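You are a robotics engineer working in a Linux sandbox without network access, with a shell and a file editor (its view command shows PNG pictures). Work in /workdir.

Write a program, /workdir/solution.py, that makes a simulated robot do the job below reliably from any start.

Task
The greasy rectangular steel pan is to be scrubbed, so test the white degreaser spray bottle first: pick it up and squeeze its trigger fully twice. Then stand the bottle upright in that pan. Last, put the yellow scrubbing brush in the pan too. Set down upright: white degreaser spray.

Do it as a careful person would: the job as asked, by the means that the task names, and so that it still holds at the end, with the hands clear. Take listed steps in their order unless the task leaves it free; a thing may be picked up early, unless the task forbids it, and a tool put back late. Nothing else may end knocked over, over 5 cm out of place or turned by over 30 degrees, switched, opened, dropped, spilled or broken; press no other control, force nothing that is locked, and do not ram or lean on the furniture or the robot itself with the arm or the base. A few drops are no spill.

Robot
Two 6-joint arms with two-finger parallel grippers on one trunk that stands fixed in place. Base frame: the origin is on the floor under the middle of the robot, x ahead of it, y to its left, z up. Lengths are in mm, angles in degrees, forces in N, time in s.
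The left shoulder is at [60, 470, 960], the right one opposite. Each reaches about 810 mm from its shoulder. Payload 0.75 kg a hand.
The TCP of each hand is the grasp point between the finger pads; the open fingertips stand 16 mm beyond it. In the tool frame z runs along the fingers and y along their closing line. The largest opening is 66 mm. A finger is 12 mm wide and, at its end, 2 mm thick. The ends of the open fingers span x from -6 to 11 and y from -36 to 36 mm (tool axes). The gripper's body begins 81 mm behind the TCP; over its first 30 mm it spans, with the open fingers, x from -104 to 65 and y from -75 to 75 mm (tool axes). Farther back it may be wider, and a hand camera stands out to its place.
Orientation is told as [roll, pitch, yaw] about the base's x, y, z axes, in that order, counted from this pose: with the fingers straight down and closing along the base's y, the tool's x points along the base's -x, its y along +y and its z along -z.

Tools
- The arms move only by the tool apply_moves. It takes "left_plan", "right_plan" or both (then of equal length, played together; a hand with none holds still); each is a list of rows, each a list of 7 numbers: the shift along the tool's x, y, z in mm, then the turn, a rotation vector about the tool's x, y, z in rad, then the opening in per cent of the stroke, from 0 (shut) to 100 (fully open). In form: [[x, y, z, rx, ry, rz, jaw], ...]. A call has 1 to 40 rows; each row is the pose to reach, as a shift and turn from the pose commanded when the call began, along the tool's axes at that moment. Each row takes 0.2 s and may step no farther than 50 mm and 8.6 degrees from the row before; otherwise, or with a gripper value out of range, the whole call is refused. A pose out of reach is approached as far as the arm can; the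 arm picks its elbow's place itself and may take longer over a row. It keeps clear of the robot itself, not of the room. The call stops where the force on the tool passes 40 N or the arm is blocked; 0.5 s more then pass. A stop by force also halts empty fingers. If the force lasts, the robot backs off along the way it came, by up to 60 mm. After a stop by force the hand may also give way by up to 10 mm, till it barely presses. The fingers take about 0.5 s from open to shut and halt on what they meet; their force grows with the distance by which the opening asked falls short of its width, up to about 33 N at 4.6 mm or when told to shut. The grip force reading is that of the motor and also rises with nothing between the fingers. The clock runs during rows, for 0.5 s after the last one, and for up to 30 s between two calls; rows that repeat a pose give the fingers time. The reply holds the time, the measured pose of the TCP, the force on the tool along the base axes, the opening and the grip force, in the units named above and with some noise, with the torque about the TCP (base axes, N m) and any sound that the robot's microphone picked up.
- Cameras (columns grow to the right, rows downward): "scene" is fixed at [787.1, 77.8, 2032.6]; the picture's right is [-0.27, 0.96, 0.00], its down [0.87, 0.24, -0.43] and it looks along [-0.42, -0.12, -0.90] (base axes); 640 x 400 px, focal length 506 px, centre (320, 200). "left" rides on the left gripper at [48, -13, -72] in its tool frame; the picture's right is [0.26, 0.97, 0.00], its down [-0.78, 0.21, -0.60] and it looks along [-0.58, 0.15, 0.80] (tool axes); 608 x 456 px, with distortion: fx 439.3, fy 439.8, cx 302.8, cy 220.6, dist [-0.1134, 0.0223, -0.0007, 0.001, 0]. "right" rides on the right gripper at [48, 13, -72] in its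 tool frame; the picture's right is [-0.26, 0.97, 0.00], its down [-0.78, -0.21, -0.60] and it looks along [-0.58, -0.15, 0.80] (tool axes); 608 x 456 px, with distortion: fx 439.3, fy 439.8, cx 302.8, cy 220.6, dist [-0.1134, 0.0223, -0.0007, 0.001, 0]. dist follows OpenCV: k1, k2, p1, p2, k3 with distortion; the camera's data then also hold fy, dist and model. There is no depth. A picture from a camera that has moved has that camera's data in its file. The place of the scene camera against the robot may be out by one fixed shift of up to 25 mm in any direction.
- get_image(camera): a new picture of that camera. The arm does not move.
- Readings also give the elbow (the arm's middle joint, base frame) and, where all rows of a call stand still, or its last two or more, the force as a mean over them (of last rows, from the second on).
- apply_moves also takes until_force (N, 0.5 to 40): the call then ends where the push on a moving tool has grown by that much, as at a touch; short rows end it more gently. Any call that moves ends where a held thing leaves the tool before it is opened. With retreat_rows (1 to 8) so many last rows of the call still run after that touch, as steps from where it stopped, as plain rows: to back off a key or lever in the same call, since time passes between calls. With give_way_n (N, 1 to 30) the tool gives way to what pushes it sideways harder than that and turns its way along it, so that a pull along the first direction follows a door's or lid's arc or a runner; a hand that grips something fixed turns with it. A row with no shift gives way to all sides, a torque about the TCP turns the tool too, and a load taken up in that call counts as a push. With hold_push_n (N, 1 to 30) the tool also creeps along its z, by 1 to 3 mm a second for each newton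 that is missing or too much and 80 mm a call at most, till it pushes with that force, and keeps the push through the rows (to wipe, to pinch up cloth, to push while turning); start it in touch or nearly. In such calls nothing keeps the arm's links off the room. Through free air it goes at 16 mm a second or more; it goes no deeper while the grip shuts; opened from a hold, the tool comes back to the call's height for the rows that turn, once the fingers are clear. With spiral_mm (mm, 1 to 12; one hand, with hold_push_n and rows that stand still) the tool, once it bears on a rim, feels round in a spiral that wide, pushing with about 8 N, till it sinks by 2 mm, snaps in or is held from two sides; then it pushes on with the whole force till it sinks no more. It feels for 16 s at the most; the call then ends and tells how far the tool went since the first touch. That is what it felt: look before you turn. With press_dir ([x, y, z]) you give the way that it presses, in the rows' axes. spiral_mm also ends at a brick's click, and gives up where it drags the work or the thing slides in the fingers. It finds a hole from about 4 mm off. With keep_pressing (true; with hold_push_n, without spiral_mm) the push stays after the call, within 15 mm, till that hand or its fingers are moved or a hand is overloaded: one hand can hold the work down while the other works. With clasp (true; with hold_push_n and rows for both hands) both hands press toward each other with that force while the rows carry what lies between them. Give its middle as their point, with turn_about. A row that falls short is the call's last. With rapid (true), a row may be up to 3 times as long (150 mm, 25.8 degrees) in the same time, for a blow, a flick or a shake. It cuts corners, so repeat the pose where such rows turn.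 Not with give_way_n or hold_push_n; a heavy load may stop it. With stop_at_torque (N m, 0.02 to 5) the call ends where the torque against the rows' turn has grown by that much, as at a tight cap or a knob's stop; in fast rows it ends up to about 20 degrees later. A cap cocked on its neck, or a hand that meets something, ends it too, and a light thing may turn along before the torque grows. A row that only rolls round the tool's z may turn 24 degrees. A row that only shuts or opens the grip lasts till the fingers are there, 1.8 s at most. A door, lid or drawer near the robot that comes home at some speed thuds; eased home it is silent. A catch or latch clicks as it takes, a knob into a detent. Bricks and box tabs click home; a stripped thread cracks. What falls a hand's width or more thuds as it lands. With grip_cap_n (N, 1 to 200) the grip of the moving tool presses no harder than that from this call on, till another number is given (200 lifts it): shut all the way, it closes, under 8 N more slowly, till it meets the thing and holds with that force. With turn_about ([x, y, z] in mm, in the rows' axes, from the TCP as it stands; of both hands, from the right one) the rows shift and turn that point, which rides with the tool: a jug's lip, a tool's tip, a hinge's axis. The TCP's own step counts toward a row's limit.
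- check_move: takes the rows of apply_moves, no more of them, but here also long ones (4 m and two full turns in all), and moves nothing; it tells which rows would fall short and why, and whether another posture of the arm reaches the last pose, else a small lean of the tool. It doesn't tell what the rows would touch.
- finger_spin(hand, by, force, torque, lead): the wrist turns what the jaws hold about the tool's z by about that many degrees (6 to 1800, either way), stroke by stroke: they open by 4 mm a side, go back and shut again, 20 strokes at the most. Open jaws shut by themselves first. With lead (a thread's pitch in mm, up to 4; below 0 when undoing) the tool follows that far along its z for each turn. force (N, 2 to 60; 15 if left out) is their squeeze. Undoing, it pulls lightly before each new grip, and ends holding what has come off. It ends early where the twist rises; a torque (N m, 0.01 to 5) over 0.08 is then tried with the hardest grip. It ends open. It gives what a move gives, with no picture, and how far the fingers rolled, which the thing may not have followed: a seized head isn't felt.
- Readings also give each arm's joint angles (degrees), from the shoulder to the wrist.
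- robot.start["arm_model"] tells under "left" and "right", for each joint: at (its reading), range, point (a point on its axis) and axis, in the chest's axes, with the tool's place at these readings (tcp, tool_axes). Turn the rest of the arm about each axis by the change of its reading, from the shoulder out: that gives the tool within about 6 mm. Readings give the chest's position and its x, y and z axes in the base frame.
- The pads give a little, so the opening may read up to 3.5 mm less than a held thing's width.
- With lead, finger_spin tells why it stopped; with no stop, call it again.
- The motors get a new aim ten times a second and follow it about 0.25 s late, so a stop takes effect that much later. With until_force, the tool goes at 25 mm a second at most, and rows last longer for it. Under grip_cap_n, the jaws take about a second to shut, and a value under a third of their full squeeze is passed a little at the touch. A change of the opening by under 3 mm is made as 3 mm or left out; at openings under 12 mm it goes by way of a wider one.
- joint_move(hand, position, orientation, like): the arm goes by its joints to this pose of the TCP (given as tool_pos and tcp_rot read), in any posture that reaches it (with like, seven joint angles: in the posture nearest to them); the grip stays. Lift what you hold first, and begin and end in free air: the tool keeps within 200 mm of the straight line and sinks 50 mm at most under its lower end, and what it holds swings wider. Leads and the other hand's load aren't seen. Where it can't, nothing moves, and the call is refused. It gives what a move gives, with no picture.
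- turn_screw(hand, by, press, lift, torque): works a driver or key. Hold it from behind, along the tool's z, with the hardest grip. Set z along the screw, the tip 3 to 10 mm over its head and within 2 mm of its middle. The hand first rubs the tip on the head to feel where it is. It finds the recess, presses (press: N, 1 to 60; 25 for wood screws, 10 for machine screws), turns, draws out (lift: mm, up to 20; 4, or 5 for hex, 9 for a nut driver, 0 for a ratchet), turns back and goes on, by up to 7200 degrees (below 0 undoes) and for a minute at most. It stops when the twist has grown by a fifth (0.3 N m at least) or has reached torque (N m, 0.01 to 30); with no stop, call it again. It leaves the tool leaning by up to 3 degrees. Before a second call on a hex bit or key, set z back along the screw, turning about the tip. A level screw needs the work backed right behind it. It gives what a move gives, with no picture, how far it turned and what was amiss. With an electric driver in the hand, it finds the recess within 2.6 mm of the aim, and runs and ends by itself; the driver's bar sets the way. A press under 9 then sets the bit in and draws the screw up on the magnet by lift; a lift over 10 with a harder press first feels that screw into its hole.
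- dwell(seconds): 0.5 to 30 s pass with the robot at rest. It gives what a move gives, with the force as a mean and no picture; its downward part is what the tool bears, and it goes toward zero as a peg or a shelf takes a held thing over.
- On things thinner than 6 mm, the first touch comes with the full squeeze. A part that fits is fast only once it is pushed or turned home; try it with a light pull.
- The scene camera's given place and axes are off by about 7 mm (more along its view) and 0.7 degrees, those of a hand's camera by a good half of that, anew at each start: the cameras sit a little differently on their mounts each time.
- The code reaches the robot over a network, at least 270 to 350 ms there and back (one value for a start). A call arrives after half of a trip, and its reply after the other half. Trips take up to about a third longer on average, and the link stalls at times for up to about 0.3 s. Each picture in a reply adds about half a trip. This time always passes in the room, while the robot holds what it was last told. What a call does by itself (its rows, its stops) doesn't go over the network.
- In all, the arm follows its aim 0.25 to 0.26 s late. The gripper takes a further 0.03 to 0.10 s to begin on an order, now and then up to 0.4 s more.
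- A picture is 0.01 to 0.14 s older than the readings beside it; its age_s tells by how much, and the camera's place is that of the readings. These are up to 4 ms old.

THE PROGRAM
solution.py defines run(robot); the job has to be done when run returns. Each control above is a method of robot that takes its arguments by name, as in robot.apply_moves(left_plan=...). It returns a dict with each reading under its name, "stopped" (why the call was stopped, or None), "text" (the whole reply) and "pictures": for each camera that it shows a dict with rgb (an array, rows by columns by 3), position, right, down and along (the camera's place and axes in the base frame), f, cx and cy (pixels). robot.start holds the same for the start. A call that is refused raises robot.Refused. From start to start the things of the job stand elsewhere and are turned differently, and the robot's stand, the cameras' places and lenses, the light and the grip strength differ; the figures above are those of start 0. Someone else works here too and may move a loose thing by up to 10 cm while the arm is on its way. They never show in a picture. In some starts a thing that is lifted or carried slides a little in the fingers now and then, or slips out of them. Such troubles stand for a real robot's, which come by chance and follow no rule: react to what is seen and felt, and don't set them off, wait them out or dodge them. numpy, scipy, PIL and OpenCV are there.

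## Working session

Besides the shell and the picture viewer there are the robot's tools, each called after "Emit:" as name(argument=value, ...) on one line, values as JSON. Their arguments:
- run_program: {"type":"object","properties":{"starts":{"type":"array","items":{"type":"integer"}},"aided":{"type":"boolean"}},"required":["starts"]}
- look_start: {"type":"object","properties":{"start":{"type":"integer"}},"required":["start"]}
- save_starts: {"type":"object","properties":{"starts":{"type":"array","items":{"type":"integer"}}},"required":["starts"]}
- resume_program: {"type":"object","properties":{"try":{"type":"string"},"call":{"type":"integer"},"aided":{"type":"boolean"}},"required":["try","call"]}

Start 0 reads:
time_s: 0.0
left_tool_pos: [397.5, 470.8, 1138.0]
left_tcp_rot: [0.0, 0.5, 0.0]
left_wrist_force: [0.0, 0.3, -0.7]
left_torque: [0.04, 0.01, 0.02]
left_opening: 66.0
left_grasp_force: 0.0
left_joint angles: [-0.1, -2.0, 0.0, 77.4, 0.0, 105.2, -0.2]
left_elbow: [109.0, 470.2, 1262.2]
right_tool_pos: [197.6, -700.3, 1135.7]
right_tcp_rot: [1.3, 0.8, 0.1]
right_wrist_force: [-0.5, -0.9, -0.5]
right_torque: [-0.02, 0.01, 0.04]
right_opening: 66.0
right_grasp_force: 0.0
right_joint angles: [-59.1, -14.6, 0.0, 91.1, -0.1, 105.1, -59.2]
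right_elbow: [50.9, -455.0, 1265.1]
chest position: [-0.1, -0.2, 960.0]
chest axes: [[1.0, 0.0, 0.0], [0.0, 1.0, 0.0], [0.0, 0.0, 1.0]]
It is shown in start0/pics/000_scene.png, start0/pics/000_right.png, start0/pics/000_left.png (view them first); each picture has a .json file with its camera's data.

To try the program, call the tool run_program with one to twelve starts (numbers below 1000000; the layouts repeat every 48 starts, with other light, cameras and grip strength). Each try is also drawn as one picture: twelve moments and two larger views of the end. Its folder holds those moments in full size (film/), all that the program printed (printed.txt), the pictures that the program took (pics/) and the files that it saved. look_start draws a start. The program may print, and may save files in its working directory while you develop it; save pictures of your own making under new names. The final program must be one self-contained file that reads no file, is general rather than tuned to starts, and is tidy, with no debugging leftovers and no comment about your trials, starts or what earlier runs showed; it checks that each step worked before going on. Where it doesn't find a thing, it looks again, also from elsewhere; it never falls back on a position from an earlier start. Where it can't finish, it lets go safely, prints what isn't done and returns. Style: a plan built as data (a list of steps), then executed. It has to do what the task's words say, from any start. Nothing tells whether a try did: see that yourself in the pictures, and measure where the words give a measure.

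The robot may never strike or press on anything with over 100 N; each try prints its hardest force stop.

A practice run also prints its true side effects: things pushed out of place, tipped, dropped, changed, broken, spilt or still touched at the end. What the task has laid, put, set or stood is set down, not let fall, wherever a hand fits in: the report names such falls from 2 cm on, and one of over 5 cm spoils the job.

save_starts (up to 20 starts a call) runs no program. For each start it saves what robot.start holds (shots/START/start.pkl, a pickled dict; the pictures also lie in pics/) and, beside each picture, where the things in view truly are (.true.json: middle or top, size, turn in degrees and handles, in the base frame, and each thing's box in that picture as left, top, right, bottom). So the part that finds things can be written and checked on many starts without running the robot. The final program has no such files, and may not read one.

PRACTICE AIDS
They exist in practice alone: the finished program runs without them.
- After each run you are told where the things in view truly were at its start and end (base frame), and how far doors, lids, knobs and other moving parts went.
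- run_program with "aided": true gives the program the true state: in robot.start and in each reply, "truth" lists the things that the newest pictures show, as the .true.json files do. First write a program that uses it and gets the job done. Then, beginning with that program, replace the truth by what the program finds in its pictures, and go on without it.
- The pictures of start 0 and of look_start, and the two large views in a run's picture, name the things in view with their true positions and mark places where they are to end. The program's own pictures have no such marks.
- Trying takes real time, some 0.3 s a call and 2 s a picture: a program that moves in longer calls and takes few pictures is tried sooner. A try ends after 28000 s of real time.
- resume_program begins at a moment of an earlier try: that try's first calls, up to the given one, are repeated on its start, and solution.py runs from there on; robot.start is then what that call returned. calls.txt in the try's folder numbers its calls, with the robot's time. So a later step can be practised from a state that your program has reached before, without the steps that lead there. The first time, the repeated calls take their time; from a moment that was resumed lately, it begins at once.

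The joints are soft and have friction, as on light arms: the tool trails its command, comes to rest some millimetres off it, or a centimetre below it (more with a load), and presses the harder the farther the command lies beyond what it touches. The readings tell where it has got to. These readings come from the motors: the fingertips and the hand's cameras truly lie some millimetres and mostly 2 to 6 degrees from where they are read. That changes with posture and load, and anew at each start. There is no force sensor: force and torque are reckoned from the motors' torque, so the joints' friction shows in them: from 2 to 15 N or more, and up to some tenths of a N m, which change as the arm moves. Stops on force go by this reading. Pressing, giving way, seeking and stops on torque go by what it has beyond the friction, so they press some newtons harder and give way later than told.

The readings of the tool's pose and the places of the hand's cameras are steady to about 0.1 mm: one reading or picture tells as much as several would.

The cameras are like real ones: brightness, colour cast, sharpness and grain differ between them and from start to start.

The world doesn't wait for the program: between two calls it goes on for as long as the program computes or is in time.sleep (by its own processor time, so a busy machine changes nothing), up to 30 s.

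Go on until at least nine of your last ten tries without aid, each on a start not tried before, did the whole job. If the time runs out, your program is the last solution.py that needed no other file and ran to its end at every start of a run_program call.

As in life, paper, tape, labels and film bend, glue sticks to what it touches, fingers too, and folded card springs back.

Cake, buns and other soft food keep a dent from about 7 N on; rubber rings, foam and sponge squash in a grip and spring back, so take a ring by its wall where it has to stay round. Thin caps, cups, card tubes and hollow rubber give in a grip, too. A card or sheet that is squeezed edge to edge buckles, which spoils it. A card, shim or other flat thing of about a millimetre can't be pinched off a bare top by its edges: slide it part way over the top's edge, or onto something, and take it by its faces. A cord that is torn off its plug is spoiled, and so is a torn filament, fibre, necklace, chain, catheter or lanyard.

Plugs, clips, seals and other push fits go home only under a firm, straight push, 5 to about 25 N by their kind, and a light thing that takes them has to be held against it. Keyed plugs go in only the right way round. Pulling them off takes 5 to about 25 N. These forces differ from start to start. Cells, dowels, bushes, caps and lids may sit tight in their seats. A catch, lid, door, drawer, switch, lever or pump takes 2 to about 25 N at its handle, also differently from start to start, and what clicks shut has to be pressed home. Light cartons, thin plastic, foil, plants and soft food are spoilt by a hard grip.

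```bash
cd /workdir; ls -laR . | head -50; cat start0/pics/*.json; nproc; python3 -V
```

```text
.:
total 16
drwxr-xr-x  4 agent agent 4096 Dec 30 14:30 .
drwxr-xr-x 22 root  root  4096 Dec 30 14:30 ..
drwxr-xr-x  2 agent agent 4096 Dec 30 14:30 pics
drwxr-xr-x  3 agent agent 4096 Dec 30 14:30 start0

./pics:
total 8
drwxr-xr-x 2 agent agent 4096 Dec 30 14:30 .
drwxr-xr-x 4 agent agent 4096 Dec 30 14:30 ..

./start0:
total 12
drwxr-xr-x 3 agent agent 4096 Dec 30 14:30 .
drwxr-xr-x 4 agent agent 4096 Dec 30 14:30 ..
drwxr-xr-x 2 agent agent 4096 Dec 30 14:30 pics

./start0/pics:
total 1120
drwxr-xr-x 2 agent agent   4096 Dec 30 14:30 .
drwxr-xr-x 3 agent agent   4096 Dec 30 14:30 ..
-rw-r--r-- 1 agent agent    274 Jan  1  1970 000_left.json
-rw-r--r-- 1 agent agent 328170 Jan  1  1970 000_left.png
-rw-r--r-- 1 agent agent    275 Jan  1  1970 000_right.json
-rw-r--r-- 1 agent agent 404274 Jan  1  1970 000_right.png
-rw-r--r-- 1 agent agent    195 Jan  1  1970 000_scene.json
-rw-r--r-- 1 agent agent 385744 Jan  1  1970 000_scene.png
{"position": [350.3, 457.8, 1211.0], "right": [-0.2563, 0.9666, 0.0008], "down": [0.7815, 0.2067, 0.5885], "along": [0.5688, 0.1514, -0.8084], "f": 439.3, "cx": 302.8, "cy": 220.6, "fy": 439.8, "dist": [-0.1134, 0.0223, -0.0007, 0.001, 0], "model": "radial", "age_s": 0.027}{"position": [150.7, -688.8, 1209.9], "right": [0.2538, 0.9671, 0.017], "down": [0.7854, -0.2164, 0.5799], "along": [0.5646, -0.1338, -0.8145], "f": 439.3, "cx": 302.8, "cy": 220.6, "fy": 439.8, "dist": [-0.1134, 0.0223, -0.0007, 0.001, 0], "model": "radial", "age_s": 0.043}{"position": [787.1, 77.8, 2032.6], "right": [-0.2714, 0.9625, 0.0], "down": [0.8676, 0.2447, -0.4329], "along": [-0.4167, -0.1175, -0.9014], "f": 505.8, "cx": 320.0, "cy": 200.0, "age_s": 0.021}2
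Python 3.13.15
```

View /workdir/start0/pics/000_scene.png

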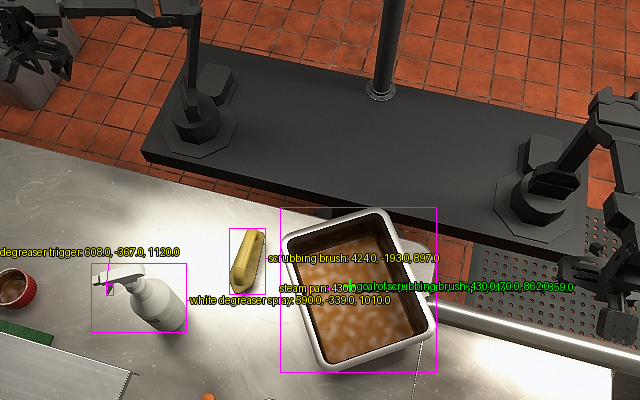

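View /workdir/start0/pics/000_left.png

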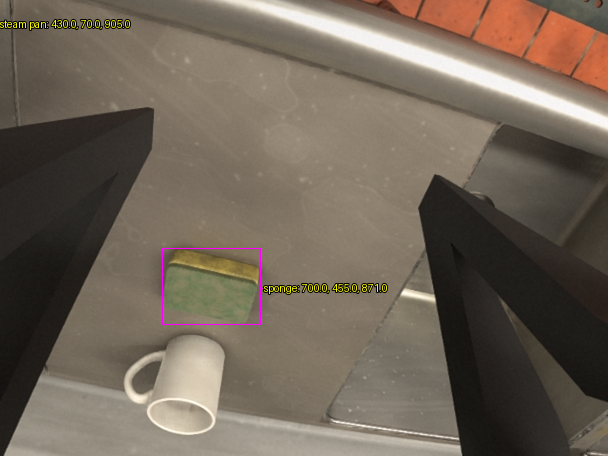

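View /workdir/start0/pics/000_right.png

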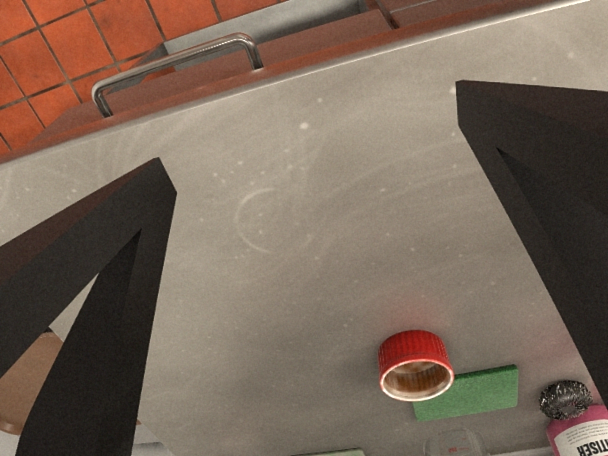

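Emit:
save_starts(starts=[0,1,2,3,4,5,6,7,8,9,10,11,12,13,14,15,16,17,18,19])

```text
shots/0: start.pkl, pics/000_scene.true.json, pics/000_right.true.json, pics/000_left.true.json
shots/1: start.pkl, pics/000_scene.true.json, pics/000_right.true.json, pics/000_left.true.json
shots/2: start.pkl, pics/000_scene.true.json, pics/000_right.true.json, pics/000_left.true.json
shots/3: start.pkl, pics/000_scene.true.json, pics/000_right.true.json, pics/000_left.true.json
shots/4: start.pkl, pics/000_scene.true.json, pics/000_right.true.json, pics/000_left.true.json
shots/5: start.pkl, pics/000_scene.true.json, pics/000_right.true.json, pics/000_left.true.json
shots/6: start.pkl, pics/000_scene.true.json, pics/000_right.true.json, pics/000_left.true.json
shots/7: start.pkl, pics/000_scene.true.json, pics/000_right.true.json, pics/000_left.true.json
shots/8: start.pkl, pics/000_scene.true.json, pics/000_right.true.json, pics/000_left.true.json
shots/9: start.pkl, pics/000_scene.true.json, pics/000_right.true.json, pics/000_left.true.json
shots/10: start.pkl, pics/000_scene.true.json, pics/000_right.true.json, pics/000_left.true.json
shots/11: start.pkl, pics/000_scene.true.json, pics/000_right.true.json, pics/000_left.true.json
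shots/12: start.pkl, pics/000_scene.true.json, pics/000_right.true.json, pics/000_left.true.json
shots/13: start.pkl, pics/000_scene.true.json, pics/000_right.true.json, pics/000_left.true.json
shots/14: start.pkl, pics/000_scene.true.json, pics/000_right.true.json, pics/000_left.true.json
shots/15: start.pkl, pics/000_scene.true.json, pics/000_right.true.json, pics/000_left.true.json
shots/16: start.pkl, pics/000_scene.true.json, pics/000_right.true.json, pics/000_left.true.json
shots/17: start.pkl, pics/000_scene.true.json, pics/000_right.true.json, pics/000_left.true.json
shots/18: start.pkl, pics/000_scene.true.json, pics/000_right.true.json, pics/000_left.true.json
shots/19: start.pkl, pics/000_scene.true.json, pics/000_right.true.json, pics/000_left.true.json
```

Emit:
look_start(start=1)

```text
time_s: 0.0
left_tool_pos: [397.5, 470.4, 1137.2]
left_tcp_rot: [0.1, 0.5, -0.1]
left_wrist_force: [-0.4, -0.2, 0.5]
left_torque: [-0.03, 0.06, -0.03]
left_opening: 65.9
left_grasp_force: 0.0
left_joint angles: [0.0, -2.0, 0.0, 77.6, -0.1, 105.1, -0.2]
left_elbow: [109.1, 470.1, 1261.9]
right_tool_pos: [269.9, -229.8, 1142.4]
right_tcp_rot: [-0.4, 0.4, 0.0]
right_wrist_force: [0.5, 0.3, 0.9]
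right_torque: [-0.03, 0.04, 0.0]
right_opening: 65.9
right_grasp_force: 0.0
right_joint angles: [48.8, -5.4, 0.0, 80.4, 0.1, 105.6, 48.8]
right_elbow: [81.1, -447.0, 1263.9]
chest position: [-0.1, 0.2, 960.0]
chest axes: [[1.0, 0.0, 0.0], [0.0, 1.0, 0.0], [0.0, 0.0, 1.0]]
pictures: runs/002_start1/pics/000_scene.png, runs/002_start1/pics/000_right.png, runs/002_start1/pics/000_left.png
```

Emit:
save_starts(starts=[20,21,22,23,24,25,26,27,28,29,30,31,32,33,34,35,36,37,38,39])

```text
shots/20: start.pkl, pics/000_scene.true.json, pics/000_right.true.json, pics/000_left.true.json
shots/21: start.pkl, pics/000_scene.true.json, pics/000_right.true.json, pics/000_left.true.json
shots/22: start.pkl, pics/000_scene.true.json, pics/000_right.true.json, pics/000_left.true.json
shots/23: start.pkl, pics/000_scene.true.json, pics/000_right.true.json, pics/000_left.true.json
shots/24: start.pkl, pics/000_scene.true.json, pics/000_right.true.json, pics/000_left.true.json
shots/25: start.pkl, pics/000_scene.true.json, pics/000_right.true.json, pics/000_left.true.json
shots/26: start.pkl, pics/000_scene.true.json, pics/000_right.true.json, pics/000_left.true.json
shots/27: start.pkl, pics/000_scene.true.json, pics/000_right.true.json, pics/000_left.true.json
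shots/28: start.pkl, pics/000_scene.true.json, pics/000_right.true.json, pics/000_left.true.json
shots/29: start.pkl, pics/000_scene.true.json, pics/000_right.true.json, pics/000_left.true.json
shots/30: start.pkl, pics/000_scene.true.json, pics/000_right.true.json, pics/000_left.true.json
shots/31: start.pkl, pics/000_scene.true.json, pics/000_right.true.json, pics/000_left.true.json
shots/32: start.pkl, pics/000_scene.true.json, pics/000_right.true.json, pics/000_left.true.json
shots/33: start.pkl, pics/000_scene.true.json, pics/000_right.true.json, pics/000_left.true.json
shots/34: start.pkl, pics/000_scene.true.json, pics/000_right.true.json, pics/000_left.true.json
shots/35: start.pkl, pics/000_scene.true.json, pics/000_right.true.json, pics/000_left.true.json
shots/36: start.pkl, pics/000_scene.true.json, pics/000_right.true.json, pics/000_left.true.json
shots/37: start.pkl, pics/000_scene.true.json, pics/000_right.true.json, pics/000_left.true.json
shots/38: start.pkl, pics/000_scene.true.json, pics/000_right.true.json, pics/000_left.true.json
shots/39: start.pkl, pics/000_scene.true.json, pics/000_right.true.json, pics/000_left.true.json
```

```bash
cd /workdir; ls -R shots/0; cat shots/0/pics/000_scene.true.json; echo; cat shots/1/pics/000_scene.true.json; python3 -c "
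import pickle
s=pickle.load(open('shots/0/start.pkl','rb'))
for k,v in s.items():
    if k=='pictures':
        for c,p in v.items(): print(c,{a:(b if a!='rgb' else b.shape) for a,b in p.items()})
    else: print(k,':',v)
"
```

```text
shots/0:
pics
start.pkl

shots/0/pics:
000_left.json
000_left.png
000_left.true.json
000_right.json
000_right.png
000_right.true.json
000_scene.json
000_scene.png
000_scene.true.json
{"time_s": 0.0, "things": [{"name": "white degreaser spray", "centre": [590.0, -339.0, 1010.0], "size": [97.0, 84.0, 310.0], "yaw": 122.0, "tilt": 0, "foot_top_z": [855.0, 1165.0], "box": [91, 263, 186, 332]}, {"name": "degreaser trigger", "centre": [608.0, -367.0, 1120.0], "handles": [[612.0, -373.0, 1107.0]], "moves": "turns", "axis": [0.85, 0.53, 0.0], "pivot": [603.0, -359.0, 1147.0], "now": -0.0, "shut_open": [0.0, 22.0], "box": [106, 284, 113, 295]}, {"name": "gastro pan", "top": [430.0, 70.0, 859.0], "size": [270.0, 210.0], "yaw": -146.0}, {"name": "scrubbing brush", "centre": [424.0, -193.0, 897.0], "size": [163.0, 63.0, 84.0], "yaw": 2.0, "tilt": 0, "foot_top_z": [855.0, 939.0], "handles": [[414.0, -193.0, 930.0]], "box": [229, 228, 265, 294]}, {"name": "steam pan", "centre": [430.0, 70.0, 905.0], "size": [325.0, 265.0, 100.0], "yaw": -146.0, "tilt": 0, "foot_top_z": [855.0, 955.0], "box": [280, 207, 436, 372]}, {"name": "sponge", "centre": [700.0, 455.0, 871.0], "corners": [[730.0, 410.0, 858.0], [730.0, 500.0, 858.0], [670.0, 500.0, 858.0], [670.0, 410.0, 884.0]], "top_z": 887.0}]}
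{"time_s": 0.0, "things": [{"name": "white degreaser spray", "centre": [566.0, -232.0, 1010.0], "size": [97.0, 84.0, 310.0], "yaw": -138.0, "tilt": 0, "foot_top_z": [855.0, 1165.0], "box": [162, 148, 232, 251]}, {"name": "degreaser trigger", "centre": [591.0, -209.0, 1120.0], "handles": [[596.0, -205.0, 1107.0]], "moves": "turns", "axis": [-0.67, 0.74, 0.0], "pivot": [584.0, -215.0, 1147.0], "now": -0.0, "shut_open": [0.0, 22.0], "box": [172, 187, 180, 210]}, {"name": "gastro pan", "top": [452.0, 109.0, 859.0], "size": [270.0, 210.0], "yaw": 137.0}, {"name": "scrubbing brush", "centre": [336.0, -367.0, 897.0], "size": [163.0, 63.0, 84.0], "yaw": 118.0, "tilt": 0, "foot_top_z": [855.0, 939.0], "handles": [[340.0, -375.0, 930.0]], "box": [240, 111, 303, 161]}, {"name": "steam pan", "centre": [452.0, 109.0, 905.0], "size": [325.0, 265.0, 100.0], "yaw": 137.0, "tilt": 0, "foot_top_z": [855.0, 955.0], "box": [241, 254, 436, 400]}, {"name": "sponge", "centre": [700.0, 505.0, 871.0], "corners": [[730.0, 460.0, 858.0], [730.0, 550.0, 858.0], [670.0, 550.0, 858.0], [670.0, 460.0, 884.0]], "top_z": 887.0}]}stopped : None
text : time_s: 0.0
left_tool_pos: [397.5, 470.8, 1138.0]
left_tcp_rot: [0.0, 0.5, 0.0]
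left_wrist_force: [0.0, 0.3, -0.7]
left_torque: [0.04, 0.01, 0.02]
left_opening: 66.0
left_grasp_force: 0.0
left_joint angles: [-0.1, -2.0, 0.0, 77.4, 0.0, 105.2, -0.2]
left_elbow: [109.0, 470.2, 1262.2]
right_tool_pos: [197.6, -700.3, 1135.7]
right_tcp_rot: [1.3, 0.8, 0.1]
right_wrist_force: [-0.5, -0.9, -0.5]
right_torque: [-0.02, 0.01, 0.04]
right_opening: 66.0
right_grasp_force: 0.0
right_joint angles: [-59.1, -14.6, 0.0, 91.1, -0.1, 105.1, -59.2]
right_elbow: [50.9, -455.0, 1265.1]
chest position: [-0.1, -0.2, 960.0]
chest axes: [[1.0, 0.0, 0.0], [0.0, 1.0, 0.0], [0.0, 0.0, 1.0]]
time_s : 0.0
left_tool_pos : [397.5, 470.8, 1138.0]
left_tcp_rot : [0.0, 0.5, 0.0]
left_wrist_force : [0.0, 0.3, -0.7]
left_torque : [0.04, 0.01, 0.02]
left_opening : 66.0
left_grasp_force : 0.0
left_joint angles : [-0.1, -2.0, 0.0, 77.4, 0.0, 105.2, -0.2]
left_elbow : [109.0, 470.2, 1262.2]
right_tool_pos : [197.6, -700.3, 1135.7]
right_tcp_rot : [1.3, 0.8, 0.1]
right_wrist_force : [-0.5, -0.9, -0.5]
right_torque : [-0.02, 0.01, 0.04]
right_opening : 66.0
right_grasp_force : 0.0
right_joint angles : [-59.1, -14.6, 0.0, 91.1, -0.1, 105.1, -59.2]
right_elbow : [50.9, -455.0, 1265.1]
chest position : [-0.1, -0.2, 960.0]
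chest axes : [[1.0, 0.0, 0.0], [0.0, 1.0, 0.0], [0.0, 0.0, 1.0]]
scene {'position': array([ 787.1,   77.8, 2032.6]), 'right': array([-0.2714,  0.9625,  0.    ]), 'down': array([ 0.8676,  0.2447, -0.4329]), 'along': array([-0.4167, -0.1175, -0.9014]), 'f': 505.8, 'cx': 320.0, 'cy': 200.0, 'age_s': 0.021, 'rgb': (400, 640, 3)}
right {'position': array([ 150.7, -688.8, 1209.9]), 'right': array([0.2538, 0.9671, 0.017 ]), 'down': array([ 0.7854, -0.2164,  0.5799]), 'along': array([ 0.5646, -0.1338, -0.8145]), 'f': 439.3, 'cx': 302.8, 'cy': 220.6, 'fy': 439.8, 'dist': array([-0.1134,  0.0223, -0.0007,  0.001 ,  0.    ]), 'model': 'radial', 'age_s': 0.043, 'rgb': (456, 608, 3)}
left {'position': array([ 350.3,  457.8, 1211. ]), 'right': array([-2.563e-01,  9.666e-01,  8.000e-04]), 'down': array([0.7815, 0.2067, 0.5885]), 'along': array([ 0.5688,  0.1514, -0.8084]), 'f': 439.3, 'cx': 302.8, 'cy': 220.6, 'fy': 439.8, 'dist': array([-0.1134,  0.0223, -0.0007,  0.001 ,  0.    ]), 'model': 'radial', 'age_s': 0.027, 'rgb': (456, 608, 3)}
arm_model : {'left': {'at': [-0.13, -2.02, 0.0, 77.36, 0.03, 105.17, -0.22], 'range': [[-175.0, 175.0], [-104.0, 70.0], [0.0, 0.0], [2.0, 178.0], [-175.0, 175.0], [-105.0, 126.0], [-175.0, 175.0]], 'point': [[60.0, 470.0, -48.0], [60.0, 470.0, 0.0], [60.0, 470.0, 0.0], [109.0, 470.1, 301.9], [302.4, 470.6, 352.5], [399.2, 470.8, 377.8], [398.3, 470.7, 273.1]], 'axis': [[0.0, 0.0, -1.0], [-0.0023, 1.0, 0.0], [0.0, 0.0, 0.0], [-0.0023, 1.0, 0.0], [-0.9675, -0.0022, -0.253], [-0.0022, 1.0, -0.0006], [0.009, 0.0006, 1.0]], 'slides': [False, False, False, False, False, False, False], 'tcp': [397.5, 470.7, 178.1], 'tool_axes': [[-1.0, 0.0008, 0.0082], [0.0008, 1.0, -0.0006], [-0.0082, -0.0006, -1.0]]}, 'right': {'at': [-59.13, -14.59, 0.0, 91.09, -0.05, 105.08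, -59.24], 'range': [[-175.0, 175.0], [-104.0, 70.0], [0.0, 0.0], [2.0, 178.0], [-175.0, 175.0], [-105.0, 126.0], [-175.0, 175.0]], 'point': [[60.0, -470.0, -48.1], [60.0, -470.0, 0.0], [60.0, -470.0, 0.0], [50.8, -454.6, 305.3], [150.6, -621.5, 352.0], [200.5, -705.0, 375.4], [198.9, -702.5, 270.7]], 'axis': [[0.0, 0.0, 1.0], [0.8583, 0.5131, 0.0], [0.0, 0.0, 0.0], [0.8583, 0.5131, 0.0], [0.499, -0.8346, 0.2335], [0.8584, 0.513, -0.0009], [-0.0149, 0.0231, -0.9996]], 'slides': [False, False, False, False, False, False, False], 'tcp': [197.6, -700.3, 175.7], 'tool_axes': [[-0.9999, -0.001, 0.0141], [-0.0007, 0.9997, 0.0231], [-0.0141, 0.0231, -0.9996]]}}
```

Emit:
save_starts(starts=[40,41,42,43,44,45,46,47])

```text
shots/40: start.pkl, pics/000_scene.true.json, pics/000_right.true.json, pics/000_left.true.json
shots/41: start.pkl, pics/000_scene.true.json, pics/000_right.true.json, pics/000_left.true.json
shots/42: start.pkl, pics/000_scene.true.json, pics/000_right.true.json, pics/000_left.true.json
shots/43: start.pkl, pics/000_scene.true.json, pics/000_right.true.json, pics/000_left.true.json
shots/44: start.pkl, pics/000_scene.true.json, pics/000_right.true.json, pics/000_left.true.json
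shots/45: start.pkl, pics/000_scene.true.json, pics/000_right.true.json, pics/000_left.true.json
shots/46: start.pkl, pics/000_scene.true.json, pics/000_right.true.json, pics/000_left.true.json
shots/47: start.pkl, pics/000_scene.true.json, pics/000_right.true.json, pics/000_left.true.json
```

```bash
cd /workdir; mkdir -p dev; cat > dev/montage.py <<'E'
import pickle,numpy as np,cv2,sys,json
def load(i): return pickle.load(open(f'/workdir/shots/{i}/start.pkl','rb'))
for g in range(3):
    ims=[]
    for i in range(g*12,g*12+12):
        s=load(i); im=s['scene']['rgb'][:,:,::-1].copy()
        cv2.putText(im,str(i),(5,25),0,0.9,(0,255,0),2); ims.append(im)
    cv2.imwrite(f'/workdir/dev/m{g}.png',np.vstack([np.hstack(ims[r*3:r*3+3]) for r in range(4)]))
for i in range(40):
    t=json.load(open(f'/workdir/shots/{i}/pics/000_scene.true.json'))['things']
    d={x['name']:x for x in t}
    s=load(i)
    def f(n):
        x=d.get(n)
        return None if x is None else (x['centre'],x.get('yaw'),x.get('size'))
    print(i,f('white degreaser spray'),f('scrubbing brush'),f('steam pan'),[n for n in d if n not in('white degreaser spray','scrubbing brush','steam pan','gastro pan','degreaser trigger','sponge')],s['left_tool_pos'],s['right_tool_pos'])
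E
python3 dev/montage.py
```

```text
Traceback (most recent call last):
  File "/workdir/dev/montage.py", line 6, in <module>
    s=load(i); im=s['scene']['rgb'][:,:,::-1].copy()
                  ~^^^^^^^^^
KeyError: 'scene'
```

```bash
cd /workdir; sed -i "s/s\['scene'\]/s['pictures']['scene']/; s/range(3):/range(4):/; s/range(40)/range(48)/" dev/montage.py; python3 dev/montage.py
```

```text
0 ([590.0, -339.0, 1010.0], 122.0, [97.0, 84.0, 310.0]) ([424.0, -193.0, 897.0], 2.0, [163.0, 63.0, 84.0]) ([430.0, 70.0, 905.0], -146.0, [325.0, 265.0, 100.0]) [] [397.5, 470.8, 1138.0] [197.6, -700.3, 1135.7]
1 ([566.0, -232.0, 1010.0], -138.0, [97.0, 84.0, 310.0]) ([336.0, -367.0, 897.0], 118.0, [163.0, 63.0, 84.0]) ([452.0, 109.0, 905.0], 137.0, [325.0, 265.0, 100.0]) [] [397.5, 470.4, 1137.2] [269.9, -229.8, 1142.4]
2 ([427.0, -38.0, 1010.0], -140.0, [97.0, 84.0, 310.0]) ([320.0, -192.0, 897.0], 176.0, [163.0, 63.0, 84.0]) ([404.0, 328.0, 905.0], -16.0, [325.0, 265.0, 100.0]) ['baked-on ramekin'] [282.0, 215.4, 1142.7] [300.7, -470.6, 1158.3]
3 ([414.0, -267.0, 1010.0], -175.0, [97.0, 84.0, 310.0]) ([301.0, -257.0, 897.0], 91.0, [163.0, 63.0, 84.0]) ([382.0, 81.0, 905.0], 98.0, [325.0, 265.0, 100.0]) ['carrot end'] [397.0, 469.4, 1139.2] [313.2, -278.1, 1142.7]
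4 ([550.0, -284.0, 1010.0], -37.0, [97.0, 84.0, 310.0]) ([315.0, -194.0, 897.0], -93.0, [163.0, 63.0, 84.0]) ([372.0, 129.0, 905.0], 175.0, [325.0, 265.0, 100.0]) ['baked-on ramekin'] [397.1, 470.0, 1137.6] [209.8, -692.8, 1135.1]
5 ([572.0, -6.0, 1010.0], 178.0, [97.0, 84.0, 310.0]) ([368.0, -175.0, 897.0], -59.0, [163.0, 63.0, 84.0]) ([482.0, 307.0, 905.0], -167.0, [325.0, 265.0, 100.0]) [] [280.4, 217.3, 1142.0] [275.5, -91.4, 1141.1]
6 ([569.0, -347.0, 1010.0], 150.0, [97.0, 84.0, 310.0]) ([397.0, -257.0, 897.0], -31.0, [163.0, 63.0, 84.0]) ([470.0, -29.0, 905.0], 0.0, [325.0, 265.0, 100.0]) [] [397.4, 470.6, 1138.4] [321.5, -369.0, 1142.6]
7 ([561.0, -135.0, 1010.0], -23.0, [97.0, 84.0, 310.0]) ([337.0, -120.0, 897.0], 110.0, [163.0, 63.0, 84.0]) ([371.0, 182.0, 905.0], 87.0, [325.0, 265.0, 100.0]) ['baked-on ramekin'] [262.2, 125.3, 1141.9] [254.8, -656.0, 1135.7]
8 ([544.0, -252.0, 1010.0], -5.0, [97.0, 84.0, 310.0]) ([313.0, -110.0, 897.0], 5.0, [163.0, 63.0, 84.0]) ([470.0, 147.0, 905.0], 0.0, [325.0, 265.0, 100.0]) [] [300.2, 470.5, 1162.6] [230.7, -678.4, 1159.5]
9 ([491.0, -176.0, 1010.0], 17.0, [97.0, 84.0, 310.0]) ([304.0, -116.0, 897.0], 115.0, [163.0, 63.0, 84.0]) ([391.0, 152.0, 905.0], -10.0, [325.0, 265.0, 100.0]) ['baked-on ramekin'] [274.1, 95.9, 1141.6] [242.4, -667.6, 1136.2]
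10 ([621.0, -171.0, 1010.0], 138.0, [97.0, 84.0, 310.0]) ([447.0, -236.0, 897.0], 105.0, [163.0, 63.0, 84.0]) ([484.0, 181.0, 905.0], -85.0, [325.0, 265.0, 100.0]) ['baked-on ramekin'] [278.3, 81.8, 1141.0] [241.6, -668.5, 1133.9]
11 ([574.0, -139.0, 1010.0], -55.0, [97.0, 84.0, 310.0]) ([371.0, -221.0, 897.0], 88.0, [163.0, 63.0, 84.0]) ([481.0, 151.0, 905.0], -154.0, [325.0, 265.0, 100.0]) [] [275.8, 89.9, 1141.6] [300.0, -188.7, 1141.6]
12 ([543.0, -190.0, 1010.0], -24.0, [97.0, 84.0, 310.0]) ([444.0, -433.0, 897.0], 159.0, [163.0, 63.0, 84.0]) ([435.0, 106.0, 905.0], -154.0, [325.0, 265.0, 100.0]) [] [396.9, 470.1, 1138.2] [288.4, -206.2, 1141.9]
13 ([528.0, -306.0, 1010.0], 37.0, [97.0, 84.0, 310.0]) ([356.0, -273.0, 897.0], 131.0, [163.0, 63.0, 84.0]) ([444.0, 103.0, 905.0], -5.0, [325.0, 265.0, 100.0]) [] [396.8, 469.5, 1136.5] [306.6, -284.1, 1142.8]
14 ([529.0, -296.0, 1010.0], -54.0, [97.0, 84.0, 310.0]) ([329.0, -266.0, 897.0], -59.0, [163.0, 63.0, 84.0]) ([389.0, 77.0, 905.0], 90.0, [325.0, 265.0, 100.0]) ['carrot end'] [396.9, 469.3, 1138.0] [306.8, -285.2, 1142.3]
15 ([626.0, -151.0, 1010.0], -31.0, [97.0, 84.0, 310.0]) ([380.0, -351.0, 897.0], 25.0, [163.0, 63.0, 84.0]) ([504.0, 126.0, 905.0], -81.0, [325.0, 265.0, 100.0]) [] [284.0, 63.3, 1140.8] [290.9, -202.5, 1141.6]
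16 ([601.0, -289.0, 1010.0], -17.0, [97.0, 84.0, 310.0]) ([363.0, -207.0, 897.0], 24.0, [163.0, 63.0, 84.0]) ([433.0, 65.0, 905.0], -84.0, [325.0, 265.0, 100.0]) ['baked-on ramekin'] [397.2, 470.4, 1138.5] [202.5, -697.7, 1135.3]
17 ([611.0, -370.0, 1010.0], 15.0, [97.0, 84.0, 310.0]) ([383.0, -452.0, 897.0], 178.0, [163.0, 63.0, 84.0]) ([414.0, 101.0, 905.0], -160.0, [325.0, 265.0, 100.0]) [] [397.0, 470.7, 1138.1] [174.2, -713.4, 1136.0]
18 ([562.0, -204.0, 1010.0], -152.0, [97.0, 84.0, 310.0]) ([335.0, -278.0, 897.0], -16.0, [163.0, 63.0, 84.0]) ([434.0, 135.0, 905.0], -164.0, [325.0, 265.0, 100.0]) [] [288.5, 53.1, 1140.6] [221.8, -685.2, 1135.5]
19 ([560.0, -146.0, 1010.0], 101.0, [97.0, 84.0, 310.0]) ([473.0, -316.0, 897.0], -11.0, [163.0, 63.0, 84.0]) ([460.0, 125.0, 905.0], -179.0, [325.0, 265.0, 100.0]) [] [275.9, 90.6, 1141.6] [297.3, -193.1, 1141.9]
20 ([650.0, -361.0, 1010.0], -127.0, [97.0, 84.0, 310.0]) ([466.0, -271.0, 897.0], -15.0, [163.0, 63.0, 84.0]) ([462.0, 90.0, 905.0], -3.0, [325.0, 265.0, 100.0]) [] [396.9, 469.8, 1137.8] [194.7, -702.6, 1134.7]
21 ([596.0, -261.0, 1010.0], 33.0, [97.0, 84.0, 310.0]) ([339.0, -347.0, 897.0], -96.0, [163.0, 63.0, 84.0]) ([516.0, 77.0, 905.0], -88.0, [325.0, 265.0, 100.0]) [] [397.2, 469.6, 1138.3] [276.6, -221.8, 1142.3]
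22 ([493.0, -243.0, 1010.0], -159.0, [97.0, 84.0, 310.0]) ([435.0, -374.0, 897.0], 161.0, [163.0, 63.0, 84.0]) ([380.0, -8.0, 905.0], -3.0, [325.0, 265.0, 100.0]) ['carrot end'] [397.4, 470.3, 1138.3] [332.9, -317.0, 1142.3]
23 ([513.0, -291.0, 1010.0], -51.0, [97.0, 84.0, 310.0]) ([306.0, -308.0, 897.0], -64.0, [163.0, 63.0, 84.0]) ([414.0, 154.0, 905.0], -154.0, [325.0, 265.0, 100.0]) [] [397.2, 469.9, 1137.6] [202.2, -698.1, 1134.2]
24 ([526.0, -249.0, 1010.0], 90.0, [97.0, 84.0, 310.0]) ([350.0, -152.0, 897.0], 133.0, [163.0, 63.0, 84.0]) ([395.0, 160.0, 905.0], -10.0, [325.0, 265.0, 100.0]) ['baked-on ramekin'] [397.6, 470.4, 1136.3] [228.2, -679.7, 1134.3]
25 ([448.0, -166.0, 1010.0], 164.0, [97.0, 84.0, 310.0]) ([425.0, -325.0, 897.0], 81.0, [163.0, 63.0, 84.0]) ([378.0, 116.0, 905.0], -103.0, [325.0, 265.0, 100.0]) [] [300.6, 470.2, 1158.4] [298.0, -192.5, 1142.2]
26 ([517.0, -212.0, 1010.0], 31.0, [97.0, 84.0, 310.0]) ([391.0, -413.0, 897.0], -171.0, [163.0, 63.0, 84.0]) ([455.0, 51.0, 905.0], 88.0, [325.0, 265.0, 100.0]) [] [396.8, 470.2, 1138.0] [318.3, -272.1, 1142.7]
27 ([556.0, -312.0, 1010.0], -14.0, [97.0, 84.0, 310.0]) ([374.0, -196.0, 897.0], -15.0, [163.0, 63.0, 84.0]) ([419.0, 103.0, 905.0], 31.0, [325.0, 265.0, 100.0]) [] [396.9, 470.0, 1138.5] [204.0, -697.3, 1135.8]
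28 ([680.0, -216.0, 1010.0], -98.0, [97.0, 84.0, 310.0]) ([343.0, -331.0, 897.0], -104.0, [163.0, 63.0, 84.0]) ([469.0, 152.0, 905.0], -32.0, [325.0, 265.0, 100.0]) [] [397.1, 469.8, 1138.1] [286.6, -208.4, 1142.3]
29 ([602.0, -294.0, 1010.0], 168.0, [97.0, 84.0, 310.0]) ([423.0, -245.0, 897.0], -116.0, [163.0, 63.0, 84.0]) ([498.0, 54.0, 905.0], 93.0, [325.0, 265.0, 100.0]) [] [300.4, 469.7, 1164.1] [309.2, -282.2, 1166.5]
30 ([597.0, -184.0, 1010.0], -33.0, [97.0, 84.0, 310.0]) ([451.0, -401.0, 897.0], 68.0, [163.0, 63.0, 84.0]) ([428.0, 98.0, 905.0], 82.0, [325.0, 265.0, 100.0]) [] [281.6, 73.5, 1140.5] [274.5, -223.9, 1142.7]
31 ([506.0, -173.0, 1010.0], -165.0, [97.0, 84.0, 310.0]) ([320.0, -240.0, 897.0], 96.0, [163.0, 63.0, 84.0]) ([400.0, 113.0, 905.0], 8.0, [325.0, 265.0, 100.0]) [] [397.3, 470.3, 1135.8] [222.1, -683.6, 1134.1]
32 ([667.0, -155.0, 1010.0], -9.0, [97.0, 84.0, 310.0]) ([488.0, -354.0, 897.0], -161.0, [163.0, 63.0, 84.0]) ([536.0, 128.0, 905.0], -12.0, [325.0, 265.0, 100.0]) [] [281.0, 74.6, 1140.4] [287.2, -207.8, 1141.9]
33 ([631.0, -234.0, 1010.0], 164.0, [97.0, 84.0, 310.0]) ([440.0, -220.0, 897.0], -80.0, [163.0, 63.0, 84.0]) ([434.0, 195.0, 905.0], 4.0, [325.0, 265.0, 100.0]) ['baked-on ramekin'] [397.5, 469.4, 1137.2] [235.0, -674.8, 1134.4]
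34 ([537.0, -53.0, 1010.0], -123.0, [97.0, 84.0, 310.0]) ([423.0, -250.0, 897.0], 82.0, [163.0, 63.0, 84.0]) ([385.0, 218.0, 905.0], -97.0, [325.0, 265.0, 100.0]) ['baked-on ramekin'] [312.6, 167.8, 1141.8] [262.6, -647.2, 1135.1]
35 ([623.0, -170.0, 1010.0], 36.0, [97.0, 84.0, 310.0]) ([345.0, -293.0, 897.0], -40.0, [163.0, 63.0, 84.0]) ([516.0, 40.0, 905.0], 0.0, [325.0, 265.0, 100.0]) [] [396.8, 470.8, 1138.9] [294.0, -198.2, 1142.1]
36 ([681.0, -189.0, 1010.0], -32.0, [97.0, 84.0, 310.0]) ([437.0, -190.0, 897.0], -71.0, [163.0, 63.0, 84.0]) ([509.0, 89.0, 905.0], 9.0, [325.0, 265.0, 100.0]) [] [278.6, 83.1, 1141.5] [304.0, -181.1, 1142.0]
37 ([440.0, -225.0, 1010.0], 41.0, [97.0, 84.0, 310.0]) ([361.0, -368.0, 897.0], 26.0, [163.0, 63.0, 84.0]) ([390.0, 150.0, 905.0], -172.0, [325.0, 265.0, 100.0]) [] [282.4, 68.9, 1141.0] [206.5, -695.8, 1135.0]
38 ([555.0, -82.0, 1010.0], -96.0, [97.0, 84.0, 310.0]) ([427.0, -268.0, 897.0], 143.0, [163.0, 63.0, 84.0]) ([499.0, 169.0, 905.0], -89.0, [325.0, 265.0, 100.0]) [] [266.7, 115.9, 1141.7] [261.8, -124.4, 1141.1]
39 ([469.0, -227.0, 1010.0], 11.0, [97.0, 84.0, 310.0]) ([360.0, -280.0, 897.0], -92.0, [163.0, 63.0, 84.0]) ([451.0, 20.0, 905.0], -86.0, [325.0, 265.0, 100.0]) [] [397.1, 469.4, 1137.3] [277.2, -221.0, 1143.2]
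40 ([559.0, -227.0, 1010.0], 168.0, [97.0, 84.0, 310.0]) ([414.0, -245.0, 897.0], 51.0, [163.0, 63.0, 84.0]) ([373.0, 69.0, 905.0], -84.0, [325.0, 265.0, 100.0]) ['baked-on ramekin', 'stock pot lid'] [282.4, 65.5, 1141.2] [207.3, -694.9, 1134.2]
41 ([508.0, 52.0, 1010.0], -143.0, [97.0, 84.0, 310.0]) ([333.0, 0.0, 897.0], -63.0, [163.0, 63.0, 84.0]) ([431.0, 353.0, 905.0], -97.0, [325.0, 265.0, 100.0]) ['baked-on ramekin'] [291.7, 299.8, 1142.6] [300.1, -469.9, 1158.5]
42 ([449.0, -343.0, 1010.0], 22.0, [97.0, 84.0, 310.0]) ([300.0, -308.0, 897.0], 89.0, [163.0, 63.0, 84.0]) ([390.0, 2.0, 905.0], -173.0, [325.0, 265.0, 100.0]) [] [397.2, 470.5, 1138.3] [267.9, -379.0, 1143.3]
43 ([638.0, -282.0, 1010.0], -141.0, [97.0, 84.0, 310.0]) ([364.0, -384.0, 897.0], -120.0, [163.0, 63.0, 84.0]) ([418.0, 89.0, 905.0], -115.0, [325.0, 265.0, 100.0]) [] [396.7, 470.0, 1138.5] [304.9, -286.8, 1143.1]
44 ([642.0, -150.0, 1010.0], -84.0, [97.0, 84.0, 310.0]) ([441.0, -105.0, 897.0], -82.0, [163.0, 63.0, 84.0]) ([470.0, 150.0, 905.0], 0.0, [325.0, 265.0, 100.0]) ['baked-on ramekin'] [275.6, 91.3, 1140.7] [248.6, -661.1, 1134.0]
45 ([649.0, -172.0, 1010.0], 164.0, [97.0, 84.0, 310.0]) ([429.0, -117.0, 897.0], 126.0, [163.0, 63.0, 84.0]) ([470.0, 143.0, 905.0], 0.0, [325.0, 265.0, 100.0]) ['baked-on ramekin'] [273.1, 99.0, 1141.6] [244.3, -665.6, 1135.2]
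46 ([458.0, -168.0, 1010.0], 150.0, [97.0, 84.0, 310.0]) ([284.0, -272.0, 897.0], 98.0, [163.0, 63.0, 84.0]) ([386.0, 98.0, 905.0], 175.0, [325.0, 265.0, 100.0]) ['carrot end'] [397.4, 470.5, 1136.9] [294.4, -197.4, 1142.5]
47 ([565.0, -253.0, 1010.0], -80.0, [97.0, 84.0, 310.0]) ([282.0, -283.0, 897.0], -94.0, [163.0, 63.0, 84.0]) ([386.0, 105.0, 905.0], -86.0, [325.0, 265.0, 100.0]) ['baked-on ramekin'] [397.3, 470.3, 1138.1] [202.6, -698.2, 1135.8]
```

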